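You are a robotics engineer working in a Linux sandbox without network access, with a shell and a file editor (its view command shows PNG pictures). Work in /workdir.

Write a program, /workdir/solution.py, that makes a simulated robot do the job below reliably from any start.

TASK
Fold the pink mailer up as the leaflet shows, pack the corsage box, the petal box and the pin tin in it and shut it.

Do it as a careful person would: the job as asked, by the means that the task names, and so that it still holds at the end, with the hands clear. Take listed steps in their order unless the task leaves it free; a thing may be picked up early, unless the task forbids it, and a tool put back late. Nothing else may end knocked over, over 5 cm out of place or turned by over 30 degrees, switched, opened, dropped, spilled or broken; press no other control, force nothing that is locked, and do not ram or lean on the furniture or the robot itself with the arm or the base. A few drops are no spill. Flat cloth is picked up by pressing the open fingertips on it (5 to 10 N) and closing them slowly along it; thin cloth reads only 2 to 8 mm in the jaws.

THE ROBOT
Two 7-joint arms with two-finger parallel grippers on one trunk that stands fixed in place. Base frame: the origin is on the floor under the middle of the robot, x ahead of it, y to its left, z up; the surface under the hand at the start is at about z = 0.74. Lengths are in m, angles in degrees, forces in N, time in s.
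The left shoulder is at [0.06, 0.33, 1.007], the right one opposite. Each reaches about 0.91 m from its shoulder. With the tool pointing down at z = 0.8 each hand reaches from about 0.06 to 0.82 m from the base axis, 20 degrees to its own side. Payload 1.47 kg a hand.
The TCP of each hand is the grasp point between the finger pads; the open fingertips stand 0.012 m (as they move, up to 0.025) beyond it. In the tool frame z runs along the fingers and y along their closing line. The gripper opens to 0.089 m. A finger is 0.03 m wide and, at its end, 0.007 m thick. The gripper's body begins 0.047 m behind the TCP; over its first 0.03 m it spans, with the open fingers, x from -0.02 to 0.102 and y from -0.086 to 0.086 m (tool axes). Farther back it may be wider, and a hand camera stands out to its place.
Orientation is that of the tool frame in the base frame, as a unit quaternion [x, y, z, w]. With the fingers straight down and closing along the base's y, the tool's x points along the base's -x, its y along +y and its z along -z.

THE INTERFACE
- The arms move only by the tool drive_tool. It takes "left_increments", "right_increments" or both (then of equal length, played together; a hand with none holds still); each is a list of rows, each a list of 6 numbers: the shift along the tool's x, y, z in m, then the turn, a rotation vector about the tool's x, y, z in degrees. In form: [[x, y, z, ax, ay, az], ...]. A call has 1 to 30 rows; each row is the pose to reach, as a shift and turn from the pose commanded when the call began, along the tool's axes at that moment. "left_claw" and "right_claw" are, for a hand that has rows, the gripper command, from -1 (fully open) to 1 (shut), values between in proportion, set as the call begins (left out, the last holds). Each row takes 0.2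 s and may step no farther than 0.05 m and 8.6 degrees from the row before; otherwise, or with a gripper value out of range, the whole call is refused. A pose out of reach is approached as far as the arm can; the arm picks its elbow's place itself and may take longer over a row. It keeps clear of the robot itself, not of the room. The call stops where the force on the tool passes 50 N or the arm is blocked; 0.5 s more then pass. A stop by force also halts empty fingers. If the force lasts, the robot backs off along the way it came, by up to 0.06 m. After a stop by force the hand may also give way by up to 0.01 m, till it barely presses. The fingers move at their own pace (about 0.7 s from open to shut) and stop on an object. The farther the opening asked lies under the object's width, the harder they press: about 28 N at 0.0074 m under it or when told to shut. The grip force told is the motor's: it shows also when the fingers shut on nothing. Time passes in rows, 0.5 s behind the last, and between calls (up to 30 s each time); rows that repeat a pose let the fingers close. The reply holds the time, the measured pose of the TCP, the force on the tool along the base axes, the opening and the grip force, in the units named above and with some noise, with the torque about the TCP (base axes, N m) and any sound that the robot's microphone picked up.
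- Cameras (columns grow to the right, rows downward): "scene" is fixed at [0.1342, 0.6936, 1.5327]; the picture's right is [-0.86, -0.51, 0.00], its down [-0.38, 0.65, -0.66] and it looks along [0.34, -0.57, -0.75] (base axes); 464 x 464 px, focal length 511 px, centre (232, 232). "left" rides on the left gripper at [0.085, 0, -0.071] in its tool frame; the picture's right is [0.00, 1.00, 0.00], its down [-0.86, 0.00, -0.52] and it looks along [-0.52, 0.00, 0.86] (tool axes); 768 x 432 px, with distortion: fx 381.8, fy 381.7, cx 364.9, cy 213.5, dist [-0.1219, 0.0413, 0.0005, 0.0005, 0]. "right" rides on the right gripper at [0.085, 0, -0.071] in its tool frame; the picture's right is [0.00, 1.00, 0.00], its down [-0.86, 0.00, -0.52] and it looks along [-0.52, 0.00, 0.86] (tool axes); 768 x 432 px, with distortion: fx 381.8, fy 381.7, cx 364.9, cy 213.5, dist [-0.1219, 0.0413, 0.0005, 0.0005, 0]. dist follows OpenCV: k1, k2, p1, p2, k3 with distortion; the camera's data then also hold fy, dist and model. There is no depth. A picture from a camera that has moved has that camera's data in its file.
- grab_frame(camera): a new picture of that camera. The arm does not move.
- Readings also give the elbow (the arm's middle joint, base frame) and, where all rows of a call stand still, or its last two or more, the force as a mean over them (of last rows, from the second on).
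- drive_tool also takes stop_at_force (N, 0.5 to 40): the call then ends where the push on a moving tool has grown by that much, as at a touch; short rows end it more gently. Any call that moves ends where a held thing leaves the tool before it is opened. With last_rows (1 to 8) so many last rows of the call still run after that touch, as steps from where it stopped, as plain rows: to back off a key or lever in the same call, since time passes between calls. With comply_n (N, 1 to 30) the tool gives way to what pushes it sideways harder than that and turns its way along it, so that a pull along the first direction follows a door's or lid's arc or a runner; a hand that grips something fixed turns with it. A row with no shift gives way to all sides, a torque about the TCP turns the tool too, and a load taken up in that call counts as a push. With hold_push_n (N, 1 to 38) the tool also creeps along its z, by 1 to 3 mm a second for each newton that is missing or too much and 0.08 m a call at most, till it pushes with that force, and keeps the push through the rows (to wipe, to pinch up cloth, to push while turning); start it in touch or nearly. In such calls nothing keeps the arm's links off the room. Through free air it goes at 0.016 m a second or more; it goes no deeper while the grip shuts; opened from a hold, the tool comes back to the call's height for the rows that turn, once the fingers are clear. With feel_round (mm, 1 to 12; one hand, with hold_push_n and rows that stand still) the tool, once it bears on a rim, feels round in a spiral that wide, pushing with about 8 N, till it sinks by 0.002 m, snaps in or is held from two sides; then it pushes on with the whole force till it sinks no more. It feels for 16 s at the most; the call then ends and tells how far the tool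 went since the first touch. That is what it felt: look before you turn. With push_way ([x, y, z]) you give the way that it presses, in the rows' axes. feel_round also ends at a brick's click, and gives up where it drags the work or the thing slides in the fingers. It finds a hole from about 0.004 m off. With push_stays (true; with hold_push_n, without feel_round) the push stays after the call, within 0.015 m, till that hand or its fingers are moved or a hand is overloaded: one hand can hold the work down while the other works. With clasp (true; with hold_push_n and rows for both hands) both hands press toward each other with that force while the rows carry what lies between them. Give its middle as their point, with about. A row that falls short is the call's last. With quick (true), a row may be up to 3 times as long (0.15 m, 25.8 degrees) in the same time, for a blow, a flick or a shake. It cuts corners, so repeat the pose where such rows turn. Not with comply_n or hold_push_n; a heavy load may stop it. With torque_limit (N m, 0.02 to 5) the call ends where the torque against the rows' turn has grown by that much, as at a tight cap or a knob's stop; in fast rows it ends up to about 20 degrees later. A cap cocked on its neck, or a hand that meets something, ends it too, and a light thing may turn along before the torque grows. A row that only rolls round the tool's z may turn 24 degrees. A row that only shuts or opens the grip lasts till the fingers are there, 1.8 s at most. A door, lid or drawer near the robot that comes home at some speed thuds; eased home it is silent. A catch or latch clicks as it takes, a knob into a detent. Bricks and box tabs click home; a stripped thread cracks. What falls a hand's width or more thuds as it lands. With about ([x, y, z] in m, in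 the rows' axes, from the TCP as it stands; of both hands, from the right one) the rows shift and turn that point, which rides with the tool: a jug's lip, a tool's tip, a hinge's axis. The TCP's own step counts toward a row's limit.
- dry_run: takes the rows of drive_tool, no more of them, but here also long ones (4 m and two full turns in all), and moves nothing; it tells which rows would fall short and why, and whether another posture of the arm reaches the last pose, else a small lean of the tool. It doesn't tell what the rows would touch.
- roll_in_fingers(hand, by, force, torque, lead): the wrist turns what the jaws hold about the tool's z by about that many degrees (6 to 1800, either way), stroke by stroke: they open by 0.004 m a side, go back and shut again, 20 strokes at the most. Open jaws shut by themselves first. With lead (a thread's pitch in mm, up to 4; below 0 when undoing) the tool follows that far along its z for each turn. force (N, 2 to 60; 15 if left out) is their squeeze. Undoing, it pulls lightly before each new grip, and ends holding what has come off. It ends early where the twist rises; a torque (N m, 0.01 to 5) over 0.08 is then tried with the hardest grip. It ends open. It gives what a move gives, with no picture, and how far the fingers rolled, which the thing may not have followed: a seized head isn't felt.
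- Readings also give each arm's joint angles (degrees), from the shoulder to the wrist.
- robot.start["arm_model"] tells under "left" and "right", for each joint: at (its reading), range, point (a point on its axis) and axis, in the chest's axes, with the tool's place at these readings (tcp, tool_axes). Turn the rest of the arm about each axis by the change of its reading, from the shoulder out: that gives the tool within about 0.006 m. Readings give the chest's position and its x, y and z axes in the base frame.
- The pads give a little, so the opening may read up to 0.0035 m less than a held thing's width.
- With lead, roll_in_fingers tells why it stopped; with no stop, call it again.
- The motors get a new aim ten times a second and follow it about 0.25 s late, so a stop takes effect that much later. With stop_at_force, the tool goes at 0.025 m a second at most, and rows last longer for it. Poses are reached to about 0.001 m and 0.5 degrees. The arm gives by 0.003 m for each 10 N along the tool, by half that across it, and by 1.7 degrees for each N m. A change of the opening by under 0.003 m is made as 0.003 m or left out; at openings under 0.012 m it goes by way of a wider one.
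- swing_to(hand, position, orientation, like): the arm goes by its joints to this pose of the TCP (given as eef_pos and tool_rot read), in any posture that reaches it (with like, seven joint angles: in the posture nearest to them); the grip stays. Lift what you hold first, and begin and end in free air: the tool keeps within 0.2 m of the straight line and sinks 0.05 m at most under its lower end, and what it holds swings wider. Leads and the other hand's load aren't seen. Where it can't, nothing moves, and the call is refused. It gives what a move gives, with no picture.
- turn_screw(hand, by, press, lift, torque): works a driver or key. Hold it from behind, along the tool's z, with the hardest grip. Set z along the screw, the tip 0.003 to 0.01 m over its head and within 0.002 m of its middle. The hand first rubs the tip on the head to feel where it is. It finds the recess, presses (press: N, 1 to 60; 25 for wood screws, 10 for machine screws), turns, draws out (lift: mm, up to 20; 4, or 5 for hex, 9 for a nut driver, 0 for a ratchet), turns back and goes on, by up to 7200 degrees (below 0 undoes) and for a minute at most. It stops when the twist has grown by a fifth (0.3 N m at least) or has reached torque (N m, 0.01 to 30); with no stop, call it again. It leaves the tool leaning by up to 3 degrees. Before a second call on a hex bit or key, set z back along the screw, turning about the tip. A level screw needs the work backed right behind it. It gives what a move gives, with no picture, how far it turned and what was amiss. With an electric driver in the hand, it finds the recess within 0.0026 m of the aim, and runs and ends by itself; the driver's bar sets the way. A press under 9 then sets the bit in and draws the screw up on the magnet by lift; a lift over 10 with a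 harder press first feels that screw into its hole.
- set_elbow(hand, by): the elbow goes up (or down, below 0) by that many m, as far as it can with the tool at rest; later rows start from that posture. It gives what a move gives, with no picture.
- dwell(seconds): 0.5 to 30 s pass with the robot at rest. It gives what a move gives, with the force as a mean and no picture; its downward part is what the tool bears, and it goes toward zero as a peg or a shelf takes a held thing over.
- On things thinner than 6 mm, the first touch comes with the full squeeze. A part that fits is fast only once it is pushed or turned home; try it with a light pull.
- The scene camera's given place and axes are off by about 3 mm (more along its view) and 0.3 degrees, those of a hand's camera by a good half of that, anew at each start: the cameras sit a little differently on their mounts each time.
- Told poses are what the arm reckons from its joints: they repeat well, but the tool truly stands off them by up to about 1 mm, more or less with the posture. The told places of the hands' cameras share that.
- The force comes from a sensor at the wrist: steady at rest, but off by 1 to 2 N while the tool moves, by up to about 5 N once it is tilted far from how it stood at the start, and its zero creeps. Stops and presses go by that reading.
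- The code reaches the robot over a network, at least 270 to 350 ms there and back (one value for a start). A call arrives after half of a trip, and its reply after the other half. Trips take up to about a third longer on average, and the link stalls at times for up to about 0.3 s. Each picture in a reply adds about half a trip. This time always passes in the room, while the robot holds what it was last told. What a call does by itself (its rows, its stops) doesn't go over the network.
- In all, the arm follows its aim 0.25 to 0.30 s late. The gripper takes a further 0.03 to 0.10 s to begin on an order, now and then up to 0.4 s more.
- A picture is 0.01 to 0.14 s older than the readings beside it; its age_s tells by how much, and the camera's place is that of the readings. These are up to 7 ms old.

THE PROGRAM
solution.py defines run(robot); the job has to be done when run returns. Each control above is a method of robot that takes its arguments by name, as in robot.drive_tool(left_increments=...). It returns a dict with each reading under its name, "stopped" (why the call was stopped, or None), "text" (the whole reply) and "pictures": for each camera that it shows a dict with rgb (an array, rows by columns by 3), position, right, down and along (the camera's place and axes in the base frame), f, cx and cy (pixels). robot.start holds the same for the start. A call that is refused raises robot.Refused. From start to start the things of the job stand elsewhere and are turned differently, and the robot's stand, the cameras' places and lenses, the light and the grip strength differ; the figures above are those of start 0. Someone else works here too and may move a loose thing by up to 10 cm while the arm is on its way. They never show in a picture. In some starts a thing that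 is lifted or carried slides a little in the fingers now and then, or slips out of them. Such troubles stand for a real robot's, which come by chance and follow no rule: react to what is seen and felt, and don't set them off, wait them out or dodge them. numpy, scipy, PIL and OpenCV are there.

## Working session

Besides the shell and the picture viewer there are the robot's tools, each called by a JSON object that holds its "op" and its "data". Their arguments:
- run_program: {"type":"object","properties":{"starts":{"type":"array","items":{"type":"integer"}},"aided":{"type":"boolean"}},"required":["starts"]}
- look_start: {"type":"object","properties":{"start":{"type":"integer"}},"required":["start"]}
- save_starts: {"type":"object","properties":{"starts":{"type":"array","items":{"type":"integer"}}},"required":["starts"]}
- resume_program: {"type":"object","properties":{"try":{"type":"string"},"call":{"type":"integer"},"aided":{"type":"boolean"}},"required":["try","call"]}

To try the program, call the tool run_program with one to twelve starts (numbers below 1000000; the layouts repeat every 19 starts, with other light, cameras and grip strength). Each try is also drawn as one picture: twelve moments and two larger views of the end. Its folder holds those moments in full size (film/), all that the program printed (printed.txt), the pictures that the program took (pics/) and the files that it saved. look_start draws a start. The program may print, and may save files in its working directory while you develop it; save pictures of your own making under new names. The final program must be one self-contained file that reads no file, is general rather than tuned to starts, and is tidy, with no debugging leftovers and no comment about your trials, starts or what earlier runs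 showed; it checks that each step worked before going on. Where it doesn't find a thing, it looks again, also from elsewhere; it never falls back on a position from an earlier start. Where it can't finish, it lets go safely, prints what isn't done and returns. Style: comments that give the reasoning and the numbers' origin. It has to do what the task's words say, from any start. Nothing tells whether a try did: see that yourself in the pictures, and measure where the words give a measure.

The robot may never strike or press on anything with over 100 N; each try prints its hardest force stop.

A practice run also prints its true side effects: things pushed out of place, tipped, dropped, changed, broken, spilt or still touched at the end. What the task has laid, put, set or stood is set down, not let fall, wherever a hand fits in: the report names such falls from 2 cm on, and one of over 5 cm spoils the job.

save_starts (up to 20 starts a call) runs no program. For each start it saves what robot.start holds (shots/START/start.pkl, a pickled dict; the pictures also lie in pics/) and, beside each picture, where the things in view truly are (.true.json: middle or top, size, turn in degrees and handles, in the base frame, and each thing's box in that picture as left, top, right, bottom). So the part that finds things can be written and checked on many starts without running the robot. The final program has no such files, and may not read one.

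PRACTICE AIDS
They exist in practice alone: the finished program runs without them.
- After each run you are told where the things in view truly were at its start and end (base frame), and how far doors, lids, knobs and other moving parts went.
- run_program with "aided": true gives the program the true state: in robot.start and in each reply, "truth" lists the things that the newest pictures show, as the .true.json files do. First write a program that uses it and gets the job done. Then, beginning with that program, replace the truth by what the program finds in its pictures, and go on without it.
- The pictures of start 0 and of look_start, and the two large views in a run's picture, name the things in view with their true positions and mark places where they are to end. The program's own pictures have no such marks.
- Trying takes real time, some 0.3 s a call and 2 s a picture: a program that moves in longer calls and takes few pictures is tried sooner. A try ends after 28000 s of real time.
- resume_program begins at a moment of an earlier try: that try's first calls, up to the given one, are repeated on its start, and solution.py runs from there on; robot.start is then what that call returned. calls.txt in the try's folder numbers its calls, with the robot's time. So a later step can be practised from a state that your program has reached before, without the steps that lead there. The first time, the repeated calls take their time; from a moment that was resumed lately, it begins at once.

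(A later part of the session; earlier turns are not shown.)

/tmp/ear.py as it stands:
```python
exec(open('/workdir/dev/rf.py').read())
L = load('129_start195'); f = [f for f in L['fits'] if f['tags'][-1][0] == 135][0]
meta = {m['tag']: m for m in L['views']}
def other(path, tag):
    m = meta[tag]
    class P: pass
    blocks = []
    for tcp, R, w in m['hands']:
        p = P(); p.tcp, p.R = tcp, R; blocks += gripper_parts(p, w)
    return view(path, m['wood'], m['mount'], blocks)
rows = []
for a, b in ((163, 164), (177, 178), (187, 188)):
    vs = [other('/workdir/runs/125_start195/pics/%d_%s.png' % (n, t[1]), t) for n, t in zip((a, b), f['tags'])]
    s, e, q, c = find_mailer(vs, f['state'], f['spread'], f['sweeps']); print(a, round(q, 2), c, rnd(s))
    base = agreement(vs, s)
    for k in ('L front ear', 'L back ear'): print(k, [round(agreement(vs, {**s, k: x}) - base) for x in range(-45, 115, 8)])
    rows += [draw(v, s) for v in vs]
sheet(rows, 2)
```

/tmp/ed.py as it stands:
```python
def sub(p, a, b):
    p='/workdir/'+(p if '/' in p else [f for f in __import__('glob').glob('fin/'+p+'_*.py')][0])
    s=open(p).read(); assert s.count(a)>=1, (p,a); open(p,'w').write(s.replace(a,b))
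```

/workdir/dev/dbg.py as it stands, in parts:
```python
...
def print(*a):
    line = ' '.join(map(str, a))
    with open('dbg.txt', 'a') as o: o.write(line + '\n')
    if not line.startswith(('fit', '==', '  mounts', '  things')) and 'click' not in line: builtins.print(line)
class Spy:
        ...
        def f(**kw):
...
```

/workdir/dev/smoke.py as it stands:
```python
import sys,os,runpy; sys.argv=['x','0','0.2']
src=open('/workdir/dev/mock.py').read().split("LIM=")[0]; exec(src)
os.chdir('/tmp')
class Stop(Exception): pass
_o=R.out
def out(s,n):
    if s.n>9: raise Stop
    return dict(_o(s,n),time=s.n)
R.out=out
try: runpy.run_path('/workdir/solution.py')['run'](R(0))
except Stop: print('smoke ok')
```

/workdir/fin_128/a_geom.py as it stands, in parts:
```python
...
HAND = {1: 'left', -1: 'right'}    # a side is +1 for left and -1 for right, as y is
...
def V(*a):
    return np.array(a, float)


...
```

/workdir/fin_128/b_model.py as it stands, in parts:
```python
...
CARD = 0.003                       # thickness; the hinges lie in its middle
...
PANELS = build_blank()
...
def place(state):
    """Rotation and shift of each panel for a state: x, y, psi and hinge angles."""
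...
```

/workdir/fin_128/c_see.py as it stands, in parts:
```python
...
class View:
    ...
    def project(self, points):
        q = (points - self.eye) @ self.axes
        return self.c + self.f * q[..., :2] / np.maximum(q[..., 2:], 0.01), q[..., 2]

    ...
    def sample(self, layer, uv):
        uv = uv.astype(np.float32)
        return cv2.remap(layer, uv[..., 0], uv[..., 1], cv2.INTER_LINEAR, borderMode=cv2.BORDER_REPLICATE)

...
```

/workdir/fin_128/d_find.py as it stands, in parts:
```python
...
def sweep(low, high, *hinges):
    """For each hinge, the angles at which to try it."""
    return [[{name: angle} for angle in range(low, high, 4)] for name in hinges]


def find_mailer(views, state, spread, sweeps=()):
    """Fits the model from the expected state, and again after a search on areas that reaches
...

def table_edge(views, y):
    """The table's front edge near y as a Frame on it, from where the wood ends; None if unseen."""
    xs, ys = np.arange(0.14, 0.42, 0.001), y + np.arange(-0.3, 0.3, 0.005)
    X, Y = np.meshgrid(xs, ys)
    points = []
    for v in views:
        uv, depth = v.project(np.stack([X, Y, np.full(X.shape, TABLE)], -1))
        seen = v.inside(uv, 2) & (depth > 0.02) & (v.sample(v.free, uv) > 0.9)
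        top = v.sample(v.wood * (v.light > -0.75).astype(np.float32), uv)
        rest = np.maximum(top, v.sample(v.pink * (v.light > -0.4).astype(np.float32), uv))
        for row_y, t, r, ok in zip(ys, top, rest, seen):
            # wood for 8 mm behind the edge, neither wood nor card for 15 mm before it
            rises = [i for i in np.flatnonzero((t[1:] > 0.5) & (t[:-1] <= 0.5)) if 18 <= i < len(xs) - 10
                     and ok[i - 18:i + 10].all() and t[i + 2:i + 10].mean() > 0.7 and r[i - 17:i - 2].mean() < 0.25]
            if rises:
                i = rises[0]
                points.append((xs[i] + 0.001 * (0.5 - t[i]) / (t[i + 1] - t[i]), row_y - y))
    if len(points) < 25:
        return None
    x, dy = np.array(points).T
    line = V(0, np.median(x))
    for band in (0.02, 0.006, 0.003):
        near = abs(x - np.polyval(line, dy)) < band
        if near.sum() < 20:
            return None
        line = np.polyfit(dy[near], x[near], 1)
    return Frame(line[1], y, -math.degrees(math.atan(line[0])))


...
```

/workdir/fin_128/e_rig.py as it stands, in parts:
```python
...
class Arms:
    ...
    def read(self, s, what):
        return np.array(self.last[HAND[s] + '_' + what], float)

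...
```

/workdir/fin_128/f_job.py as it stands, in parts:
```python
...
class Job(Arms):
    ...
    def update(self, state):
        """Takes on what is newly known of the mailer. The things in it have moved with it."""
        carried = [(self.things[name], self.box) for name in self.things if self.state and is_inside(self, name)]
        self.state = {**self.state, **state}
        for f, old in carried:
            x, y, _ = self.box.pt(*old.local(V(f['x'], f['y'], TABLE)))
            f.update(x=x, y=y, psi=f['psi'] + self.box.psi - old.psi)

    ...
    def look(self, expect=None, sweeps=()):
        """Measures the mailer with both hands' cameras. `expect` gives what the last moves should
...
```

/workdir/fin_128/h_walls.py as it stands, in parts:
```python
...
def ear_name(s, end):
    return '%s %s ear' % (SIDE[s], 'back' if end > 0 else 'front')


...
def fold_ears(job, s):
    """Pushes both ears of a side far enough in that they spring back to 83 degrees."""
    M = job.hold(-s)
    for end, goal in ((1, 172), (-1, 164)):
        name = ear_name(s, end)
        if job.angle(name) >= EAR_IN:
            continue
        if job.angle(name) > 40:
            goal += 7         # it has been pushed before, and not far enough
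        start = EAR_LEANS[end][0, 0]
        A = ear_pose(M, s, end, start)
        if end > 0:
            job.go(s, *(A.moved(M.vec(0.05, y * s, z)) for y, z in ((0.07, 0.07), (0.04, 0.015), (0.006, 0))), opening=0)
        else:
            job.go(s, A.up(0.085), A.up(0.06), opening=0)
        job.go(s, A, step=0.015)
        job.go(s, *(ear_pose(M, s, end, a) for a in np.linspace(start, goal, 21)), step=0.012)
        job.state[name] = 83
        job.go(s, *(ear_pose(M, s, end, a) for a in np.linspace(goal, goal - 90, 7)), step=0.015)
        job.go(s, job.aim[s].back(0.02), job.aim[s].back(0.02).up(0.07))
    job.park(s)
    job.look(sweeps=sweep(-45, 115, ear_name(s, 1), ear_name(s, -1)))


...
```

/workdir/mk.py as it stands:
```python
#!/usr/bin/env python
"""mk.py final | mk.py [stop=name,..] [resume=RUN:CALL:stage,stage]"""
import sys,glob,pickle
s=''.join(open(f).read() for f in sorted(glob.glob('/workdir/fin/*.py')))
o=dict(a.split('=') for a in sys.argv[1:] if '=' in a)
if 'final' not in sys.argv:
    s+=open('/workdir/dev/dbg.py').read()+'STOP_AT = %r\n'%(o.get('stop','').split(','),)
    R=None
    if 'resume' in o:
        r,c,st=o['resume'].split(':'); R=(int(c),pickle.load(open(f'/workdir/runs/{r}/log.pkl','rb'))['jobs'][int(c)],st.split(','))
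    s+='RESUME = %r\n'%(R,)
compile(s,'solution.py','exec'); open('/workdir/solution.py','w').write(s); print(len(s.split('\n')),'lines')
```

```bash
cd /workdir; cat > /tmp/e11.py <<'E'
exec(open('/tmp/ed.py').read())
sub('d', """def table_edge(views, y):""", '''def ear_angle(view, state, name):
    """Over the pink side flap an ear has no outline, but its cut top edge shows as a line
    about half as pink as its two sides. Without such a line, the state's angle stands."""
    panel, angles = PANELS[name], range(20, 115, 2)
    top = panel.rim[panel.cut & (abs(panel.rim[:, 0]) > 0.11)]

    def line(angle):
        R, t = place({**state, name: angle})[name]
        uv, _ = view.project(np.c_[top, np.full(len(top), CARD / 2)] @ R.T + t)
        n = np.gradient(uv, axis=0)[:, ::-1] * (1, -1)
        n /= np.linalg.norm(n, axis=1)[:, None] + 1e-9
        before, on, behind = view.sample(view.pink, uv[:, None] + V(-5, 0, 5)[:, None] * n[:, None]).T
        return (np.minimum(before, behind) - on).mean()

    best = max(angles, key=line)
    return best if line(best) > 0.15 else state[name]


def table_edge(views, y):''')
sub('h', """    job.look(sweeps=sweep(-45, 115, ear_name(s, 1), ear_name(s, -1)))
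""", """    ears = ear_name(s, 1), ear_name(s, -1)
    job.look(sweeps=sweep(-45, 115, *ears))
    view = job.view(HAND[s])
    job.update({name: ear_angle(view, job.state, name) for name in ears})
""")
E
python /tmp/e11.py; cat >> /tmp/ear.py <<'E'
for a in (163, 177, 187):
    v = other('/workdir/runs/125_start195/pics/%d_left.png' % a, f['tags'][0]); s = find_mailer([v], f['state'], f['spread'], f['sweeps'])[0]
    print([ear_angle(v, s, k) for k in ('L front ear', 'L back ear')])
E
python /tmp/ear.py | tail -3; cat fin/j_lid.py
```

```text
[86, 86]
[88, 86]
[96, 86]


# ---------------------------------------------------------------- the lid

# Corners of the two shut fingertips and of their thicker part behind, from the tip, in tool axes.
FINGERTIP = np.array([(x, y, 0) for x in (-0.015, 0.015) for y in (-0.006, 0.006)]
                     + [(x, y, -0.012) for x in (-0.011, 0.011) for y in (-0.013, 0.013)])


def touching(P, point, normal):
    """Pose P, placed so that the shut fingers just touch the card at this point of its middle plane."""
    return P.put(point + normal * (CARD / 2 + (FINGERTIP @ (P.R.T @ -normal)).max()), TIP)


def toward_front(M, angle):
    """Direction at this angle from the blank's x, over the top toward the front wall."""
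    return M.vec(cs(angle)[0], 0, cs(angle)[1])


def lid_pose(M, A, x, y, up, s, lean, at):
    """A pose given as for an upright lid (x behind it, up from its hinge), turned with it to angle A."""
    return M.pose(LID_HINGE + V(x, y, up), -90 * s, lean, at).turned(M.vec(0, 1, 0), 90 - A, M.pt(*LID_HINGE))


def wing_pose(M, A, s, x, out, opening, swing=0):
    """From the side, the front fingertip at x behind the lid and `out` beyond the wing's hinge."""
    y = s * (0.092 + out)
    return lid_pose(M, A, x, y, 0.072 if s > 0 else 0.06, s, (0, 75 * s), (0, s * opening / 2, tip_z(opening))).turned(
        V(0, 0, -s), swing, M.pt(LID_HINGE[0] + x, y, 0))


def fold_wing(job, M, A, s, openings):
    """A finger rolls the wing round to the lid's inside, with the other finger behind the lid.
    Closing them then creases it without any push on the box. The hand stays on."""
    w = 0.051
    job.go(s, wing_pose(M, A, s, 0.028, 0.08, w, 15), wing_pose(M, A, s, 0.028, 0.04, w, 15), opening=w)
    job.go(s, *(wing_pose(M, A, s, 0.014 * cs(a)[0] - 0.039 * cs(a)[1], 0.037 * cs(a)[0] + 0.004 * cs(a)[1], w, 15 - a / 6)
                for a in range(0, 91, 15)), wing_pose(M, A, s, -0.039, -0.011, w), step=0.007)
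    job.state[SIDE[s] + ' wing'] = 98
    job.grip(s, 0.036, wing_pose(M, A, s, -0.033, -0.011, 0.036))
    job.go(s, wing_pose(M, A, s, -0.033, -0.033, 0.036), step=0.006)
    for w in openings:
        if job.grip(s, w, wing_pose(M, A, s, 0.0015 - max(w, 0.007), -0.033, max(w, 0.007))) < 0.009:
            break
    if not 0.004 < job.opening(s) < openings[-1] + 0.011:
        raise Hitch('the wing is not between the fingers')


def leave_wing(job, M, A, s):
    for w in (0.025, 0.045, 0.07):
        job.grip(s, w, wing_pose(M, A, s, 0.003 - w, -0.033, w))
    job.go(s, wing_pose(M, A, s, 0.008 - w, -0.03, w), wing_pose(M, A, s, 0.008 - w, 0.06, w), step=0.025)


def fold_flap(job, M, A):
    """A shut left finger bends the tuck flap to 150 degrees, which leaves it at 79. Farther, and it would not
    spring against the front wall to keep the lid shut; less, and steering it in would push the box away."""
    def bending(angle):
        P = M.pose((0, 0, 0), -90, (np.interp(angle, (0, 60, 150), (12, 0, -12)), 15))
        point = (M.pt(*LID_HINGE) + 0.12 * toward_front(M, A) + M.vec(0, -0.01, 0)
                 + np.interp(angle, (0, 60), (0.043, 0.038)) * toward_front(M, A + angle))
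        return touching(P, point, toward_front(M, A + angle - 90))

    job.go(1, bending(-25).up(0.04), bending(-25), opening=0)
    job.go(1, *(bending(a) for a in range(-15, 121, 15)), step=0.01)
    job.state['flap'] = 79
    job.go(1, *(bending(a) for a in (135, 142, 149, 155, 155)), step=0.005)
    job.go(1, *(bending(a) for a in range(140, 59, -20)), bending(60).up(0.03), step=0.015)


def fold_lid_parts(job):
    """The left hand steadies the lid by its flap while the right folds its wing. The right then
    holds on, and the left folds the flap and the other wing."""
    job.let_go()
    job.both([watch_pose(job.box, 1)], [gate(job.box).up(0.05), watch_pose(job.box, -1)])
    job.drag(1)
    job.park(1)
    job.look({'lid': job.angle('lid')})
    flat = job.angle('flap') < 25
    M, A = job.box if flat else job.hold(1), job.lid_angle

    def on_flap(up):
        return lid_pose(M, A, 0, -0.04 + 0.36 * (up - 0.125), up, 1, (0, 20), TIP)

    above = M.pose((0.03, 0.15, 0.28), -90, (0, 25))
    if flat:
        job.go(1, above, on_flap(0.21), on_flap(0.195), opening=0.05)
        job.go(1, on_flap(0.125), step=0.015)
        job.pinch(1, 'tuck flap')
    fold_wing(job, M, A, -1, (0.018, 0, 0))
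    if flat:
        job.release(1, 0.03, on_flap(0.2))
    else:
        job.let_go()
        job.go(1, above)
    if job.angle('flap') < FLAP_IN:
        fold_flap(job, M, A)
    if job.angle('L wing') < WING_IN:
        job.go(1, M.pose((0.08, 0.18, 0.24), -90, (5, 50)))
        # Shut only to 13 mm, this wing rests just past 90 degrees: clear of the wall, and of the things.
        fold_wing(job, M, A, 1, (0.026, 0.013) if job.angle('L wing') < 60 else (0.022, 0))
        leave_wing(job, M, A, 1)
    job.go(1, watch_pose(M, 1).up(0.12))
    leave_wing(job, M, A, -1)
    job.travel(-1, watch_pose(M, -1, 80))            # nearly level, to see the flap's angle from its end
    job.look({'flap': 79, 'L wing': 90, 'R wing': 103}, sweep(0, 33, 'flap') + sweep(0, 125, 'L wing', 'R wing'))


SPAN = 0.085     # opening of the left hand across the lid's hinge


def on_lid(M, angle):
    """The open left hand, its front finger on the lid. From 142 degrees on it turns about the other
    fingertip, which then stands behind the back wall as a stop: the light box slides under 0.3 N."""
    a, axis = max(angle, 142), M.vec(0, 1, 0)
    P = M.pose((0.064, -0.024, 0.054), -90, (0, 40), (-0.015, -SPAN / 2, tip_z(SPAN)))
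    P = P.turned(axis, 187 - a, P.p).about((-0.015, SPAN / 2, tip_z(SPAN)))
    return P.turned(axis, 0.2 * (angle - a), P.p).moved(SPAN * (toward_front(M, angle) - toward_front(M, a)))


def from_front(M, point, normal):
    """The shut right fingers on something that faces the robot."""
    return touching(M.pose((0, 0, 0), 90, (-25, -48)), point, normal)


def lower_lid(job):
    """The left hand brings the lid down to 146 degrees, while a right finger holds the box by a wall's top.
    On the way it bends the lid to 158, so that its fold no longer pushes the box off the stop."""
    M, A = job.box, min(job.lid_angle, 140)

    def on_wall(z):
        return M.pose((-0.037, -0.093, z), 0, (0, -65), TIP)

    if A < 125:
        job.go(-1, on_wall(0.09).moved(M.vec(0, -0.08, 0.04)), on_wall(0.085), opening=0)
        job.go(-1, on_wall(0.06), step=0.002, touch=4)
        job.go(-1, job.aim[-1].up(-0.006), step=0.003)
    behind = 0.025 * toward_front(M, A - 90) + M.vec(0.006, 0, 0)
    job.go(1, on_lid(M, A).moved(behind + M.vec(0.01, 0.16, 0.02)), on_lid(M, A).moved(behind), opening=SPAN)
    job.state['lid'] = 45
    if job.go(1, *(on_lid(M, a) for a in np.linspace(A, 158, 20)), step=0.01, touch=20):
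        raise Hitch('something catches under the lid')
    job.go(1, on_lid(M, 152), on_lid(M, 146), step=0.01)


def tuck_flap(job):
    """A right finger, in line with the stop, steers the flap in while the lid goes down: at 152
    degrees of the lid, the flap's end is level with the front wall and clears it from 102 on."""
    M = job.box

    def steering(lid, flap):
        hinge = M.pt(*LID_HINGE) + 0.12 * toward_front(M, lid) + M.vec(0, -0.016, 0)
        down = toward_front(M, lid + flap)
        reach = min(0.04, (hinge[2] - TABLE - 0.086) / -down[2])       # the fingertip stays above the front wall
        return from_front(M, hinge + reach * down, toward_front(M, lid + flap - 90))

    first = steering(146, 55).moved(M.vec(-0.02, 0, 0.01))
    aside = first.moved(M.vec(0, -0.1, 0))
    lower_lid(job)
    job.go(-1, job.aim[-1].moved(M.vec(0, -0.02, 0.02)), aside, step=0.03, opening=0)
    for flap in (114, 117, 120):      # each new try steers farther
        job.both([on_lid(M, 146)], [first], step=0.03)
        job.go(-1, *(steering(146, a) for a in np.linspace(60, flap, 6)), step=0.005)
        angles = np.linspace(146, 158, 8)
        job.play({1: [on_lid(M, a) for a in angles],
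                  -1: [steering(a, np.interp(a, (153, 158), (flap, flap - 4))) for a in angles]})
        job.go(-1, job.aim[-1].moved(M.vec(-0.035, -0.015, 0.01)), aside, step=0.03)
        # On top of the wall the flap props up the lid; outside of it, it springs back to 79 degrees.
        if job.go(1, on_lid(M, 163), step=0.002, touch=5):
            continue
        if not job.fit([job.view(HAND[s]) for s in HAND], {'lid': 71, 'flap': 99}, sweep(59, 104, 'flap'), least=0.4):
            raise Hitch('the mailer is not seen as expected')
        if job.angle('flap') > 90:
            return
    raise Hitch('the flap does not go in')


def shut_lid(job):
    """Only friction keeps the lid shut. So while the left hand presses it home, the right pushes the front
    wall snug against the flap, and the left then lifts off too slowly for the lid to gather speed."""
    M = job.box
    wall = from_front(M, M.pt(-0.0615, -0.03, 0.052), M.vec(-1, 0, 0))
    if job.lid_angle < 160:
        tuck_flap(job)
    else:
        job.both([on_lid(M, 160).moved(M.vec(0.01, y, 0.04)) for y in (0.14, 0)] + [on_lid(M, 160)],
                 [wall.moved(M.vec(-0.04, -0.1, 0.05))], openings={1: SPAN, -1: 0})
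    job.go(1, *(on_lid(M, a) for a in range(164, 191, 4)), step=0.003, touch=12)
    down = job.aim[1]
    job.both([down.up(-0.004)], [wall.moved(M.vec(-0.04, -0.04, 0.03)), wall.moved(M.vec(-0.02, 0, 0))], step=0.02)
    job.go(-1, wall.moved(M.vec(0.012, 0, 0)), step=0.002, touch=3)
    job.go(-1, job.aim[-1].moved(M.vec(-0.025, -0.02, 0.02)), step=0.01)
    job.go(1, down.moved(M.vec(0.003, 0, 0.008)), step=0.001)

    # With its camera underneath, the left hand looks level along the lid, where any gap stands out.
    level = M.pose((0, 0.2, 0.12), 90, (0, 38))
    job.both([job.aim[1].up(0.07), level.up(0.06), level], [watch_pose(M, -1, 70)], step=0.03)
    inside = [{'lid': a, 'flap': 179 - a} for a in range(70, 93, 2)]
    outside = [{'lid': a, 'flap': f} for a in range(35, 70, 5) for f in range(40, 91, 10)]
    job.look({'lid': 90, 'flap': 89}, [inside + outside])
```

```bash
cd /workdir; python mk.py final; python dev/smoke.py | tail -1; awk 'length>125' solution.py; python -m pyflakes solution.py 2>&1 | head -5; cp solution.py solution_130.py; cp -r fin fin_130
```

```text
2080 lines
Stopped: the blank or the table's edge was not found. Not done: finding the things, folding the mailer, packing, shutting the mailer.
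python3.13: No module named pyflakes
```

{"op": "run_program", "data": {"starts": [196,197,198,199,200,201,202,203,204,205]}}

```text
start 196: the program ran to its end; ended at 726 s after 354 calls; force stops 0; side effects: none; picture: runs/130_start196/film.png
truly, at the start (base frame, m): pink mailer middle [0.49, 0.278, 0.741], turned -69.0 degrees; corsage box middle [0.573, -0.177, 0.756], turned -133.0 degrees; pink mailer inside top [0.494, 0.28, 0.743], turned -69.0 degrees; petal box middle [0.511, -0.119, 0.755], turned -133.0 degrees; pin tin middle [0.449, -0.061, 0.754], turned -133.0 degrees; order board middle [0.511, -0.119, 0.743], turned -133.0 degrees; pink mailer back wall middle [0.577, 0.311, 0.741], turned to -0.0 degrees (shut 90.0, open 0.0); pink mailer left outer wall middle [0.442, 0.405, 0.741], turned to 0.0 degrees (shut 90.0, open 0.0); pink mailer left back ear middle [0.531, 0.43, 0.741], turned to 0.0 degrees (shut 90.0, open 0.0); pink mailer front wall middle [0.404, 0.246, 0.741], turned to 0.0 degrees (shut 90.0, open 0.0); pink mailer left wall top middle [0.43, 0.437, 0.741], turned to 0.0 degrees (shut 90.0, open 0.0); pink mailer left front ear middle [0.359, 0.365, 0.741], turned to -0.0 degrees (shut 90.0, open 0.0); pink mailer lid middle [0.663, 0.344, 0.741], turned to 0.0 degrees (shut 90.0, open 0.0); pink mailer right outer wall middle [0.538, 0.152, 0.741], turned to 0.0 degrees (shut 90.0, open 0.0); pink mailer left inner wall middle [0.418, 0.469, 0.741], turned to 0.0 degrees (shut 90.0, open 0.0); pink mailer right back ear middle [0.621, 0.192, 0.741], turned to 0.0 degrees (shut 90.0, open 0.0)
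truly, at the end (base frame, m): pink mailer middle [0.446, 0.209, 0.741], turned -89.0 degrees; pink mailer left wall top middle [0.445, 0.31, 0.804], turned to 92.1 degrees (shut 90.0, open 0.0); pink mailer left outer wall middle [0.445, 0.313, 0.773], turned to 89.6 degrees (shut 90.0, open 0.0); pink mailer left lid wing middle [0.445, 0.302, 0.779], turned to 89.0 degrees (shut 90.0, open 0.0); pink mailer left inner wall middle [0.445, 0.306, 0.773], turned to 87.2 degrees (shut 90.0, open 0.0); pink mailer right wall top middle [0.447, 0.109, 0.805], turned to 89.1 degrees (shut 90.0, open 0.0); pink mailer lid middle [0.446, 0.209, 0.802], turned to 91.2 degrees (shut 90.0, open 0.0); pink mailer back wall middle [0.507, 0.21, 0.773], turned to 91.0 degrees (shut 90.0, open 0.0); pink mailer tuck flap middle [0.387, 0.209, 0.772], turned to 88.4 degrees (shut 90.0, open 0.0); pink mailer front wall middle [0.384, 0.209, 0.773], turned to 89.4 degrees (shut 90.0, open 0.0); pink mailer right outer wall middle [0.447, 0.106, 0.773], turned to 89.6 degrees (shut 90.0, open 0.0); pink mailer right inner wall middle [0.447, 0.113, 0.774], turned to 90.3 degrees (shut 90.0, open 0.0); pink mailer right lid wing middle [0.447, 0.123, 0.779], turned to 103.2 degrees (shut 90.0, open 0.0); order board middle [0.51, -0.12, 0.743], turned -132.0 degrees
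truly, parts that move: pink mailer back wall turns from 90 (shut) to 0 (open) degrees: -0 at the start, -0.3 to 163.5 on the way, 91 at the end; pink mailer left outer wall turns from 90 (shut) to 0 (open) degrees: 0 at the start, 0 to 90.4 on the way, 89.6 at the end; pink mailer left back ear turns from 90 (shut) to 0 (open) degrees: 0 at the start, -78.8 to 159 on the way, 89.6 at the end; pink mailer front wall turns from 90 (shut) to 0 (open) degrees: 0 at the start, 0 to 161.4 on the way, 89.4 at the end; pink mailer left wall top turns from 90 (shut) to 0 (open) degrees: 0 at the start, 0 to 99.1 on the way, 92.1 at the end; pink mailer left front ear turns from 90 (shut) to 0 (open) degrees: -0 at the start, -78.8 to 163.7 on the way, 89.5 at the end; pink mailer lid turns from 90 (shut) to 0 (open) degrees: 0 at the start, -78.5 to 91.2 on the way, 91.2 at the end; pink mailer right outer wall turns from 90 (shut) to 0 (open) degrees: 0 at the start, -0.3 to 90.4 on the way, 89.6 at the end
The mailer is folded, packed and shut.

start 197: the program ran to its end; ended at 725 s after 366 calls; force stops 0; side effects: none; picture: runs/130_start197/film.png
truly, at the start (base frame, m): pink mailer middle [0.37, 0.181, 0.741], turned -90.0 degrees; corsage box middle [0.266, -0.149, 0.756], turned 84.0 degrees; pink mailer inside top [0.374, 0.181, 0.743], turned -90.0 degrees; petal box middle [0.351, -0.158, 0.755], turned 84.0 degrees; pin tin middle [0.436, -0.167, 0.754], turned 84.0 degrees; pink mailer back wall middle [0.463, 0.18, 0.741], turned to -0.0 degrees (shut 90.0, open 0.0); pink mailer lid middle [0.554, 0.18, 0.741], turned to -0.0 degrees (shut 90.0, open 0.0); pink mailer left back ear middle [0.462, 0.308, 0.741], turned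 to 0.0 degrees (shut 90.0, open 0.0); order board middle [0.351, -0.158, 0.743], turned 84.0 degrees; pink mailer left lid wing middle [0.555, 0.296, 0.741], turned to 0.0 degrees (shut 90.0, open 0.0); pink mailer right inner wall middle [0.369, -0.023, 0.741], turned to 0.0 degrees (shut 90.0, open 0.0); pink mailer tuck flap middle [0.642, 0.18, 0.741], turned to -0.0 degrees (shut 90.0, open 0.0); pink mailer left outer wall middle [0.37, 0.316, 0.741], turned to 0.0 degrees (shut 90.0, open 0.0); pink mailer right wall top middle [0.369, 0.011, 0.741], turned to 0.0 degrees (shut 90.0, open 0.0); pink mailer right lid wing middle [0.555, 0.065, 0.741], turned to 0.0 degrees (shut 90.0, open 0.0); pink mailer right back ear middle [0.461, 0.053, 0.741], turned to 0.0 degrees (shut 90.0, open 0.0)
truly, at the end (base frame, m): pink mailer middle [0.451, 0.207, 0.741], turned -89.0 degrees; pink mailer left wall top middle [0.448, 0.307, 0.804], turned to 92.8 degrees (shut 90.0, open 0.0); pink mailer left outer wall middle [0.448, 0.31, 0.773], turned to 89.6 degrees (shut 90.0, open 0.0); pink mailer left lid wing middle [0.449, 0.299, 0.779], turned to 89.0 degrees (shut 90.0, open 0.0); pink mailer left inner wall middle [0.449, 0.303, 0.773], turned to 86.5 degrees (shut 90.0, open 0.0); pink mailer right wall top middle [0.453, 0.107, 0.805], turned to 90.3 degrees (shut 90.0, open 0.0); pink mailer lid middle [0.452, 0.207, 0.802], turned to 91.5 degrees (shut 90.0, open 0.0); pink mailer back wall middle [0.512, 0.208, 0.773], turned to 90.7 degrees (shut 90.0, open 0.0); pink mailer tuck flap middle [0.392, 0.205, 0.772], turned to 88.1 degrees (shut 90.0, open 0.0); pink mailer front wall middle [0.389, 0.205, 0.773], turned to 89.7 degrees (shut 90.0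, open 0.0); pink mailer right outer wall middle [0.454, 0.103, 0.773], turned to 89.6 degrees (shut 90.0, open 0.0); pink mailer right inner wall middle [0.453, 0.11, 0.773], turned to 89.1 degrees (shut 90.0, open 0.0); pink mailer right lid wing middle [0.454, 0.12, 0.779], turned to 103.2 degrees (shut 90.0, open 0.0); order board middle [0.351, -0.158, 0.743], turned 84.0 degrees; mailer leaflet middle [0.839, 0.329, 0.873], turned -107.0 degrees
truly, parts that move: pink mailer back wall turns from 90 (shut) to 0 (open) degrees: -0 at the start, -0.2 to 163.3 on the way, 90.7 at the end; pink mailer lid turns from 90 (shut) to 0 (open) degrees: -0 at the start, -78.5 to 91.5 on the way, 91.5 at the end; pink mailer left back ear turns from 90 (shut) to 0 (open) degrees: 0 at the start, -78.8 to 156 on the way, 89.6 at the end; pink mailer left lid wing turns from 90 (shut) to 0 (open) degrees: 0 at the start, 0 to 167.3 on the way, 89 at the end; pink mailer right inner wall turns from 90 (shut) to 0 (open) degrees: 0 at the start, 0 to 109.2 on the way, 89.1 at the end; pink mailer tuck flap turns from 90 (shut) to 0 (open) degrees: -0 at the start, -0 to 148.4 on the way, 88.1 at the end; pink mailer left outer wall turns from 90 (shut) to 0 (open) degrees: 0 at the start, 0 to 90.4 on the way, 89.6 at the end; pink mailer right wall top turns from 90 (shut) to 0 (open) degrees: 0 at the start, 0 to 99.1 on the way, 90.3 at the end
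packing the petal box: trying again
The mailer is folded, packed and shut.

start 198: the program ran to its end; ended at 799 s after 380 calls; force stops 0; side effects: none; picture: runs/130_start198/film.png
truly, at the start (base frame, m): pink mailer middle [0.438, 0.255, 0.741], turned -103.0 degrees; corsage box middle [0.511, 0.004, 0.756], turned 34.0 degrees; pink mailer inside top [0.442, 0.254, 0.743], turned -103.0 degrees; petal box middle [0.559, -0.066, 0.755], turned 34.0 degrees; pin tin middle [0.607, -0.137, 0.754], turned 34.0 degrees; pink mailer left wall top middle [0.476, 0.42, 0.741], turned to 0.0 degrees (shut 90.0, open 0.0); pink mailer left outer wall middle [0.468, 0.386, 0.741], turned to 0.0 degrees (shut 90.0, open 0.0); pink mailer left inner wall middle [0.483, 0.454, 0.741], turned to 0.0 degrees (shut 90.0, open 0.0); pink mailer left back ear middle [0.556, 0.359, 0.741], turned to 0.0 degrees (shut 90.0, open 0.0); pink mailer left front ear middle [0.377, 0.4, 0.741], turned to -0.0 degrees (shut 90.0, open 0.0); order board middle [0.559, -0.066, 0.743], turned 34.0 degrees; pink mailer left lid wing middle [0.644, 0.326, 0.741], turned to 0.0 degrees (shut 90.0, open 0.0); pink mailer back wall middle [0.529, 0.234, 0.741], turned to -0.0 degrees (shut 90.0, open 0.0); pink mailer front wall middle [0.347, 0.276, 0.741], turned to 0.0 degrees (shut 90.0, open 0.0); pink mailer right inner wall middle [0.392, 0.056, 0.741], turned to 0.0 degrees (shut 90.0, open 0.0); pink mailer lid middle [0.618, 0.214, 0.741], turned to -0.0 degrees (shut 90.0, open 0.0)
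truly, at the end (base frame, m): pink mailer left wall top middle [0.44, 0.307, 0.804], turned to 91.4 degrees (shut 90.0, open 0.0); pink mailer left outer wall middle [0.44, 0.31, 0.773], turned to 89.6 degrees (shut 90.0, open 0.0); pink mailer left lid wing middle [0.44, 0.299, 0.779], turned to 89.0 degrees (shut 90.0, open 0.0); pink mailer left inner wall middle [0.44, 0.303, 0.773], turned to 88.0 degrees (shut 90.0, open 0.0); pink mailer right wall top middle [0.44, 0.107, 0.805], turned to 88.3 degrees (shut 90.0, open 0.0); pink mailer lid middle [0.44, 0.207, 0.802], turned to 91.5 degrees (shut 90.0, open 0.0); pink mailer right outer wall middle [0.44, 0.103, 0.773], turned to 89.6 degrees (shut 90.0, open 0.0); pink mailer back wall middle [0.501, 0.207, 0.773], turned to 90.7 degrees (shut 90.0, open 0.0); pink mailer tuck flap middle [0.381, 0.207, 0.772], turned to 88.1 degrees (shut 90.0, open 0.0); pink mailer front wall middle [0.378, 0.207, 0.773], turned to 89.7 degrees (shut 90.0, open 0.0); pink mailer right inner wall middle [0.44, 0.111, 0.774], turned to 91.0 degrees (shut 90.0, open 0.0); pink mailer right lid wing middle [0.44, 0.12, 0.779], turned to 103.2 degrees (shut 90.0, open 0.0); order board middle [0.559, -0.066, 0.743], turned 34.0 degrees
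truly, parts that move: pink mailer left wall top turns from 90 (shut) to 0 (open) degrees: 0 at the start, 0 to 99 on the way, 91.4 at the end; pink mailer left outer wall turns from 90 (shut) to 0 (open) degrees: 0 at the start, 0 to 90.4 on the way, 89.6 at the end; pink mailer left inner wall turns from 90 (shut) to 0 (open) degrees: 0 at the start, 0 to 107.3 on the way, 88 at the end; pink mailer left back ear turns from 90 (shut) to 0 (open) degrees: 0 at the start, -78.8 to 161.4 on the way, 89.6 at the end; pink mailer left front ear turns from 90 (shut) to 0 (open) degrees: -0 at the start, -78.8 to 162.5 on the way, 89.5 at the end; pink mailer left lid wing turns from 90 (shut) to 0 (open) degrees: 0 at the start, 0 to 161.9 on the way, 89 at the end; pink mailer back wall turns from 90 (shut) to 0 (open) degrees: -0 at the start, -0.2 to 162.9 on the way, 90.7 at the end; pink mailer front wall turns from 90 (shut) to 0 (open) degrees: 0 at the start, 0 to 161.6 on the way, 89.7 at the end
The mailer is folded, packed and shut.

start 199: the program ran to its end; ended at 696 s after 347 calls; force stops 0; side effects: none; picture: runs/130_start199/film.png
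truly, at the start (base frame, m): pink mailer middle [0.525, 0.245, 0.741], turned -57.0 degrees; corsage box middle [0.56, -0.264, 0.756], turned -139.0 degrees; pink mailer inside top [0.528, 0.247, 0.743], turned -57.0 degrees; petal box middle [0.504, -0.2, 0.755], turned -139.0 degrees; pin tin middle [0.449, -0.136, 0.754], turned -139.0 degrees; order board middle [0.504, -0.2, 0.743], turned -139.0 degrees; pink mailer front wall middle [0.447, 0.195, 0.741], turned to 0.0 degrees (shut 90.0, open 0.0); pink mailer right front ear middle [0.518, 0.088, 0.741], turned to -0.0 degrees (shut 90.0, open 0.0); pink mailer left front ear middle [0.378, 0.302, 0.741], turned to -0.0 degrees (shut 90.0, open 0.0); pink mailer right outer wall middle [0.599, 0.132, 0.741], turned to 0.0 degrees (shut 90.0, open 0.0); pink mailer left outer wall middle [0.451, 0.358, 0.741], turned to 0.0 degrees (shut 90.0, open 0.0); pink mailer right wall top middle [0.618, 0.103, 0.741], turned to 0.0 degrees (shut 90.0, open 0.0); pink mailer back wall middle [0.603, 0.296, 0.741], turned to -0.0 degrees (shut 90.0, open 0.0); pink mailer left wall top middle [0.432, 0.387, 0.741], turned to 0.0 degrees (shut 90.0, open 0.0); pink mailer right inner wall middle [0.636, 0.074, 0.741], turned to 0.0 degrees (shut 90.0, open 0.0); pink mailer left inner wall middle [0.413, 0.416, 0.741], turned to 0.0 degrees (shut 90.0, open 0.0)
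truly, at the end (base frame, m): pink mailer left wall top middle [0.446, 0.304, 0.804], turned to 92.8 degrees (shut 90.0, open 0.0); pink mailer left outer wall middle [0.446, 0.307, 0.773], turned to 89.6 degrees (shut 90.0, open 0.0); pink mailer left lid wing middle [0.446, 0.296, 0.779], turned to 89.0 degrees (shut 90.0, open 0.0); pink mailer left inner wall middle [0.446, 0.3, 0.773], turned to 86.5 degrees (shut 90.0, open 0.0); pink mailer right wall top middle [0.448, 0.103, 0.804], turned to 92.7 degrees (shut 90.0, open 0.0); pink mailer lid middle [0.447, 0.204, 0.802], turned to 91.5 degrees (shut 90.0, open 0.0); pink mailer back wall middle [0.508, 0.204, 0.773], turned to 90.7 degrees (shut 90.0, open 0.0); pink mailer right outer wall middle [0.448, 0.1, 0.773], turned to 89.6 degrees (shut 90.0, open 0.0); pink mailer tuck flap middle [0.388, 0.203, 0.772], turned to 88.1 degrees (shut 90.0, open 0.0); pink mailer front wall middle [0.385, 0.203, 0.773], turned to 89.7 degrees (shut 90.0, open 0.0); pink mailer right inner wall middle [0.448, 0.107, 0.773], turned to 86.6 degrees (shut 90.0, open 0.0); pink mailer right lid wing middle [0.448, 0.117, 0.779], turned to 103.1 degrees (shut 90.0, open 0.0); order board middle [0.504, -0.2, 0.743], turned -139.0 degrees
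truly, parts that move: pink mailer front wall turns from 90 (shut) to 0 (open) degrees: 0 at the start, 0 to 160.9 on the way, 89.7 at the end; pink mailer right front ear turns from 90 (shut) to 0 (open) degrees: -0 at the start, -77.1 to 161.9 on the way, 89.5 at the end; pink mailer left front ear turns from 90 (shut) to 0 (open) degrees: -0 at the start, -77.1 to 166.6 on the way, 89.5 at the end; pink mailer right outer wall turns from 90 (shut) to 0 (open) degrees: 0 at the start, -0.8 to 90.4 on the way, 89.6 at the end; pink mailer left outer wall turns from 90 (shut) to 0 (open) degrees: 0 at the start, 0 to 90.4 on the way, 89.6 at the end; pink mailer right wall top turns from 90 (shut) to 0 (open) degrees: 0 at the start, 0 to 98.9 on the way, 92.7 at the end; pink mailer back wall turns from 90 (shut) to 0 (open) degrees: -0 at the start, -0.1 to 163.3 on the way, 90.7 at the end; pink mailer left wall top turns from 90 (shut) to 0 (open) degrees: 0 at the start, 0 to 98.9 on the way, 92.8 at the end
The mailer is folded, packed and shut.

start 200: the program ran to its end; ended at 699 s after 342 calls; force stops 0; side effects: none; picture: runs/130_start200/film.png
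truly, at the start (base frame, m): pink mailer middle [0.427, 0.19, 0.741], turned -58.0 degrees; corsage box middle [0.413, -0.169, 0.756], turned 106.0 degrees; pink mailer inside top [0.43, 0.192, 0.743], turned -58.0 degrees; petal box middle [0.495, -0.146, 0.755], turned 106.0 degrees; pin tin middle [0.576, -0.123, 0.754], turned 106.0 degrees; pink mailer front wall middle [0.348, 0.141, 0.741], turned to 0.0 degrees (shut 90.0, open 0.0); pink mailer back wall middle [0.506, 0.239, 0.741], turned to -0.0 degrees (shut 90.0, open 0.0); pink mailer right outer wall middle [0.498, 0.075, 0.741], turned to 0.0 degrees (shut 90.0, open 0.0); order board middle [0.495, -0.146, 0.743], turned 106.0 degrees; pink mailer right front ear middle [0.416, 0.033, 0.741], turned to -0.0 degrees (shut 90.0, open 0.0); pink mailer right back ear middle [0.572, 0.13, 0.741], turned to 0.0 degrees (shut 90.0, open 0.0); pink mailer right wall top middle [0.516, 0.045, 0.741], turned to 0.0 degrees (shut 90.0, open 0.0); pink mailer left outer wall middle [0.356, 0.304, 0.741], turned to 0.0 degrees (shut 90.0, open 0.0); pink mailer left front ear middle [0.282, 0.25, 0.741], turned to -0.0 degrees (shut 90.0, open 0.0); pink mailer left back ear middle [0.437, 0.346, 0.741], turned to 0.0 degrees (shut 90.0, open 0.0); pink mailer right inner wall middle [0.534, 0.016, 0.741], turned to 0.0 degrees (shut 90.0, open 0.0)
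truly, at the end (base frame, m): pink mailer left wall top middle [0.445, 0.308, 0.804], turned to 92.8 degrees (shut 90.0, open 0.0); pink mailer left outer wall middle [0.444, 0.311, 0.773], turned to 89.6 degrees (shut 90.0, open 0.0); pink mailer left lid wing middle [0.446, 0.3, 0.779], turned to 89.0 degrees (shut 90.0, open 0.0); pink mailer left inner wall middle [0.445, 0.304, 0.773], turned to 86.6 degrees (shut 90.0, open 0.0); pink mailer right wall top middle [0.451, 0.108, 0.805], turned to 90.4 degrees (shut 90.0, open 0.0); pink mailer lid middle [0.449, 0.208, 0.802], turned to 91.5 degrees (shut 90.0, open 0.0); pink mailer tuck flap middle [0.389, 0.206, 0.772], turned to 88.1 degrees (shut 90.0, open 0.0); pink mailer front wall middle [0.386, 0.206, 0.773], turned to 89.7 degrees (shut 90.0, open 0.0); pink mailer back wall middle [0.509, 0.21, 0.773], turned to 90.7 degrees (shut 90.0, open 0.0); pink mailer right outer wall middle [0.451, 0.104, 0.773], turned to 89.6 degrees (shut 90.0, open 0.0); pink mailer right inner wall middle [0.451, 0.112, 0.773], turned to 88.9 degrees (shut 90.0, open 0.0); pink mailer right lid wing middle [0.452, 0.121, 0.779], turned to 103.2 degrees (shut 90.0, open 0.0); order board middle [0.495, -0.146, 0.743], turned 106.0 degrees
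truly, parts that move: pink mailer front wall turns from 90 (shut) to 0 (open) degrees: 0 at the start, 0 to 161 on the way, 89.7 at the end; pink mailer back wall turns from 90 (shut) to 0 (open) degrees: -0 at the start, -0.2 to 162.9 on the way, 90.7 at the end; pink mailer right outer wall turns from 90 (shut) to 0 (open) degrees: 0 at the start, -0.9 to 90.4 on the way, 89.6 at the end; pink mailer right front ear turns from 90 (shut) to 0 (open) degrees: -0 at the start, -77.6 to 165.2 on the way, 89.5 at the end; pink mailer right back ear turns from 90 (shut) to 0 (open) degrees: 0 at the start, -40.9 to 158.9 on the way, 89.5 at the end; pink mailer right wall top turns from 90 (shut) to 0 (open) degrees: 0 at the start, 0 to 98.9 on the way, 90.4 at the end; pink mailer left outer wall turns from 90 (shut) to 0 (open) degrees: 0 at the start, 0 to 90.4 on the way, 89.6 at the end; pink mailer left front ear turns from 90 (shut) to 0 (open) degrees: -0 at the start, -77.6 to 164.5 on the way, 89.5 at the end
The mailer is folded, packed and shut.

start 201: the program ran to its end; ended at 703 s after 349 calls; force stops 0; side effects: none; picture: runs/130_start201/film.png
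truly, at the start (base frame, m): pink mailer middle [0.45, 0.105, 0.741], turned -59.0 degrees; corsage box middle [0.333, -0.3, 0.756], turned 88.0 degrees; pink mailer inside top [0.454, 0.107, 0.743], turned -59.0 degrees; petal box middle [0.417, -0.304, 0.755], turned 88.0 degrees; pin tin middle [0.502, -0.308, 0.754], turned 88.0 degrees; pink mailer front wall middle [0.37, 0.058, 0.741], turned to 0.0 degrees (shut 90.0, open 0.0); pink mailer left front ear middle [0.306, 0.168, 0.741], turned to -0.0 degrees (shut 90.0, open 0.0); pink mailer left outer wall middle [0.381, 0.221, 0.741], turned to 0.0 degrees (shut 90.0, open 0.0); pink mailer left wall top middle [0.363, 0.251, 0.741], turned to 0.0 degrees (shut 90.0, open 0.0); pink mailer right front ear middle [0.436, -0.051, 0.741], turned to -0.0 degrees (shut 90.0, open 0.0); pink mailer back wall middle [0.53, 0.153, 0.741], turned to -0.0 degrees (shut 90.0, open 0.0); pink mailer right outer wall middle [0.519, -0.011, 0.741], turned to 0.0 degrees (shut 90.0, open 0.0); pink mailer left back ear middle [0.464, 0.262, 0.741], turned to 0.0 degrees (shut 90.0, open 0.0); pink mailer left inner wall middle [0.346, 0.281, 0.741], turned to 0.0 degrees (shut 90.0, open 0.0); pink mailer right wall top middle [0.537, -0.041, 0.741], turned to 0.0 degrees (shut 90.0, open 0.0); pink mailer right back ear middle [0.594, 0.042, 0.741], turned to 0.0 degrees (shut 90.0, open 0.0)
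truly, at the end (base frame, m): pink mailer left wall top middle [0.447, 0.307, 0.804], turned to 93.4 degrees (shut 90.0, open 0.0); pink mailer left outer wall middle [0.447, 0.31, 0.773], turned to 89.6 degrees (shut 90.0, open 0.0); pink mailer left lid wing middle [0.448, 0.299, 0.779], turned to 89.0 degrees (shut 90.0, open 0.0); pink mailer left inner wall middle [0.447, 0.303, 0.773], turned to 86.0 degrees (shut 90.0, open 0.0); pink mailer right wall top middle [0.448, 0.107, 0.804], turned to 92.8 degrees (shut 90.0, open 0.0); pink mailer lid middle [0.448, 0.207, 0.802], turned to 91.5 degrees (shut 90.0, open 0.0); pink mailer back wall middle [0.509, 0.207, 0.773], turned to 90.7 degrees (shut 90.0, open 0.0); pink mailer right outer wall middle [0.448, 0.103, 0.773], turned to 89.6 degrees (shut 90.0, open 0.0); pink mailer tuck flap middle [0.389, 0.207, 0.772], turned to 88.1 degrees (shut 90.0, open 0.0); pink mailer front wall middle [0.386, 0.207, 0.773], turned to 89.7 degrees (shut 90.0, open 0.0); pink mailer right inner wall middle [0.448, 0.11, 0.773], turned to 86.5 degrees (shut 90.0, open 0.0); pink mailer right lid wing middle [0.448, 0.12, 0.779], turned to 103.2 degrees (shut 90.0, open 0.0); order board middle [0.417, -0.304, 0.743], turned 88.0 degrees
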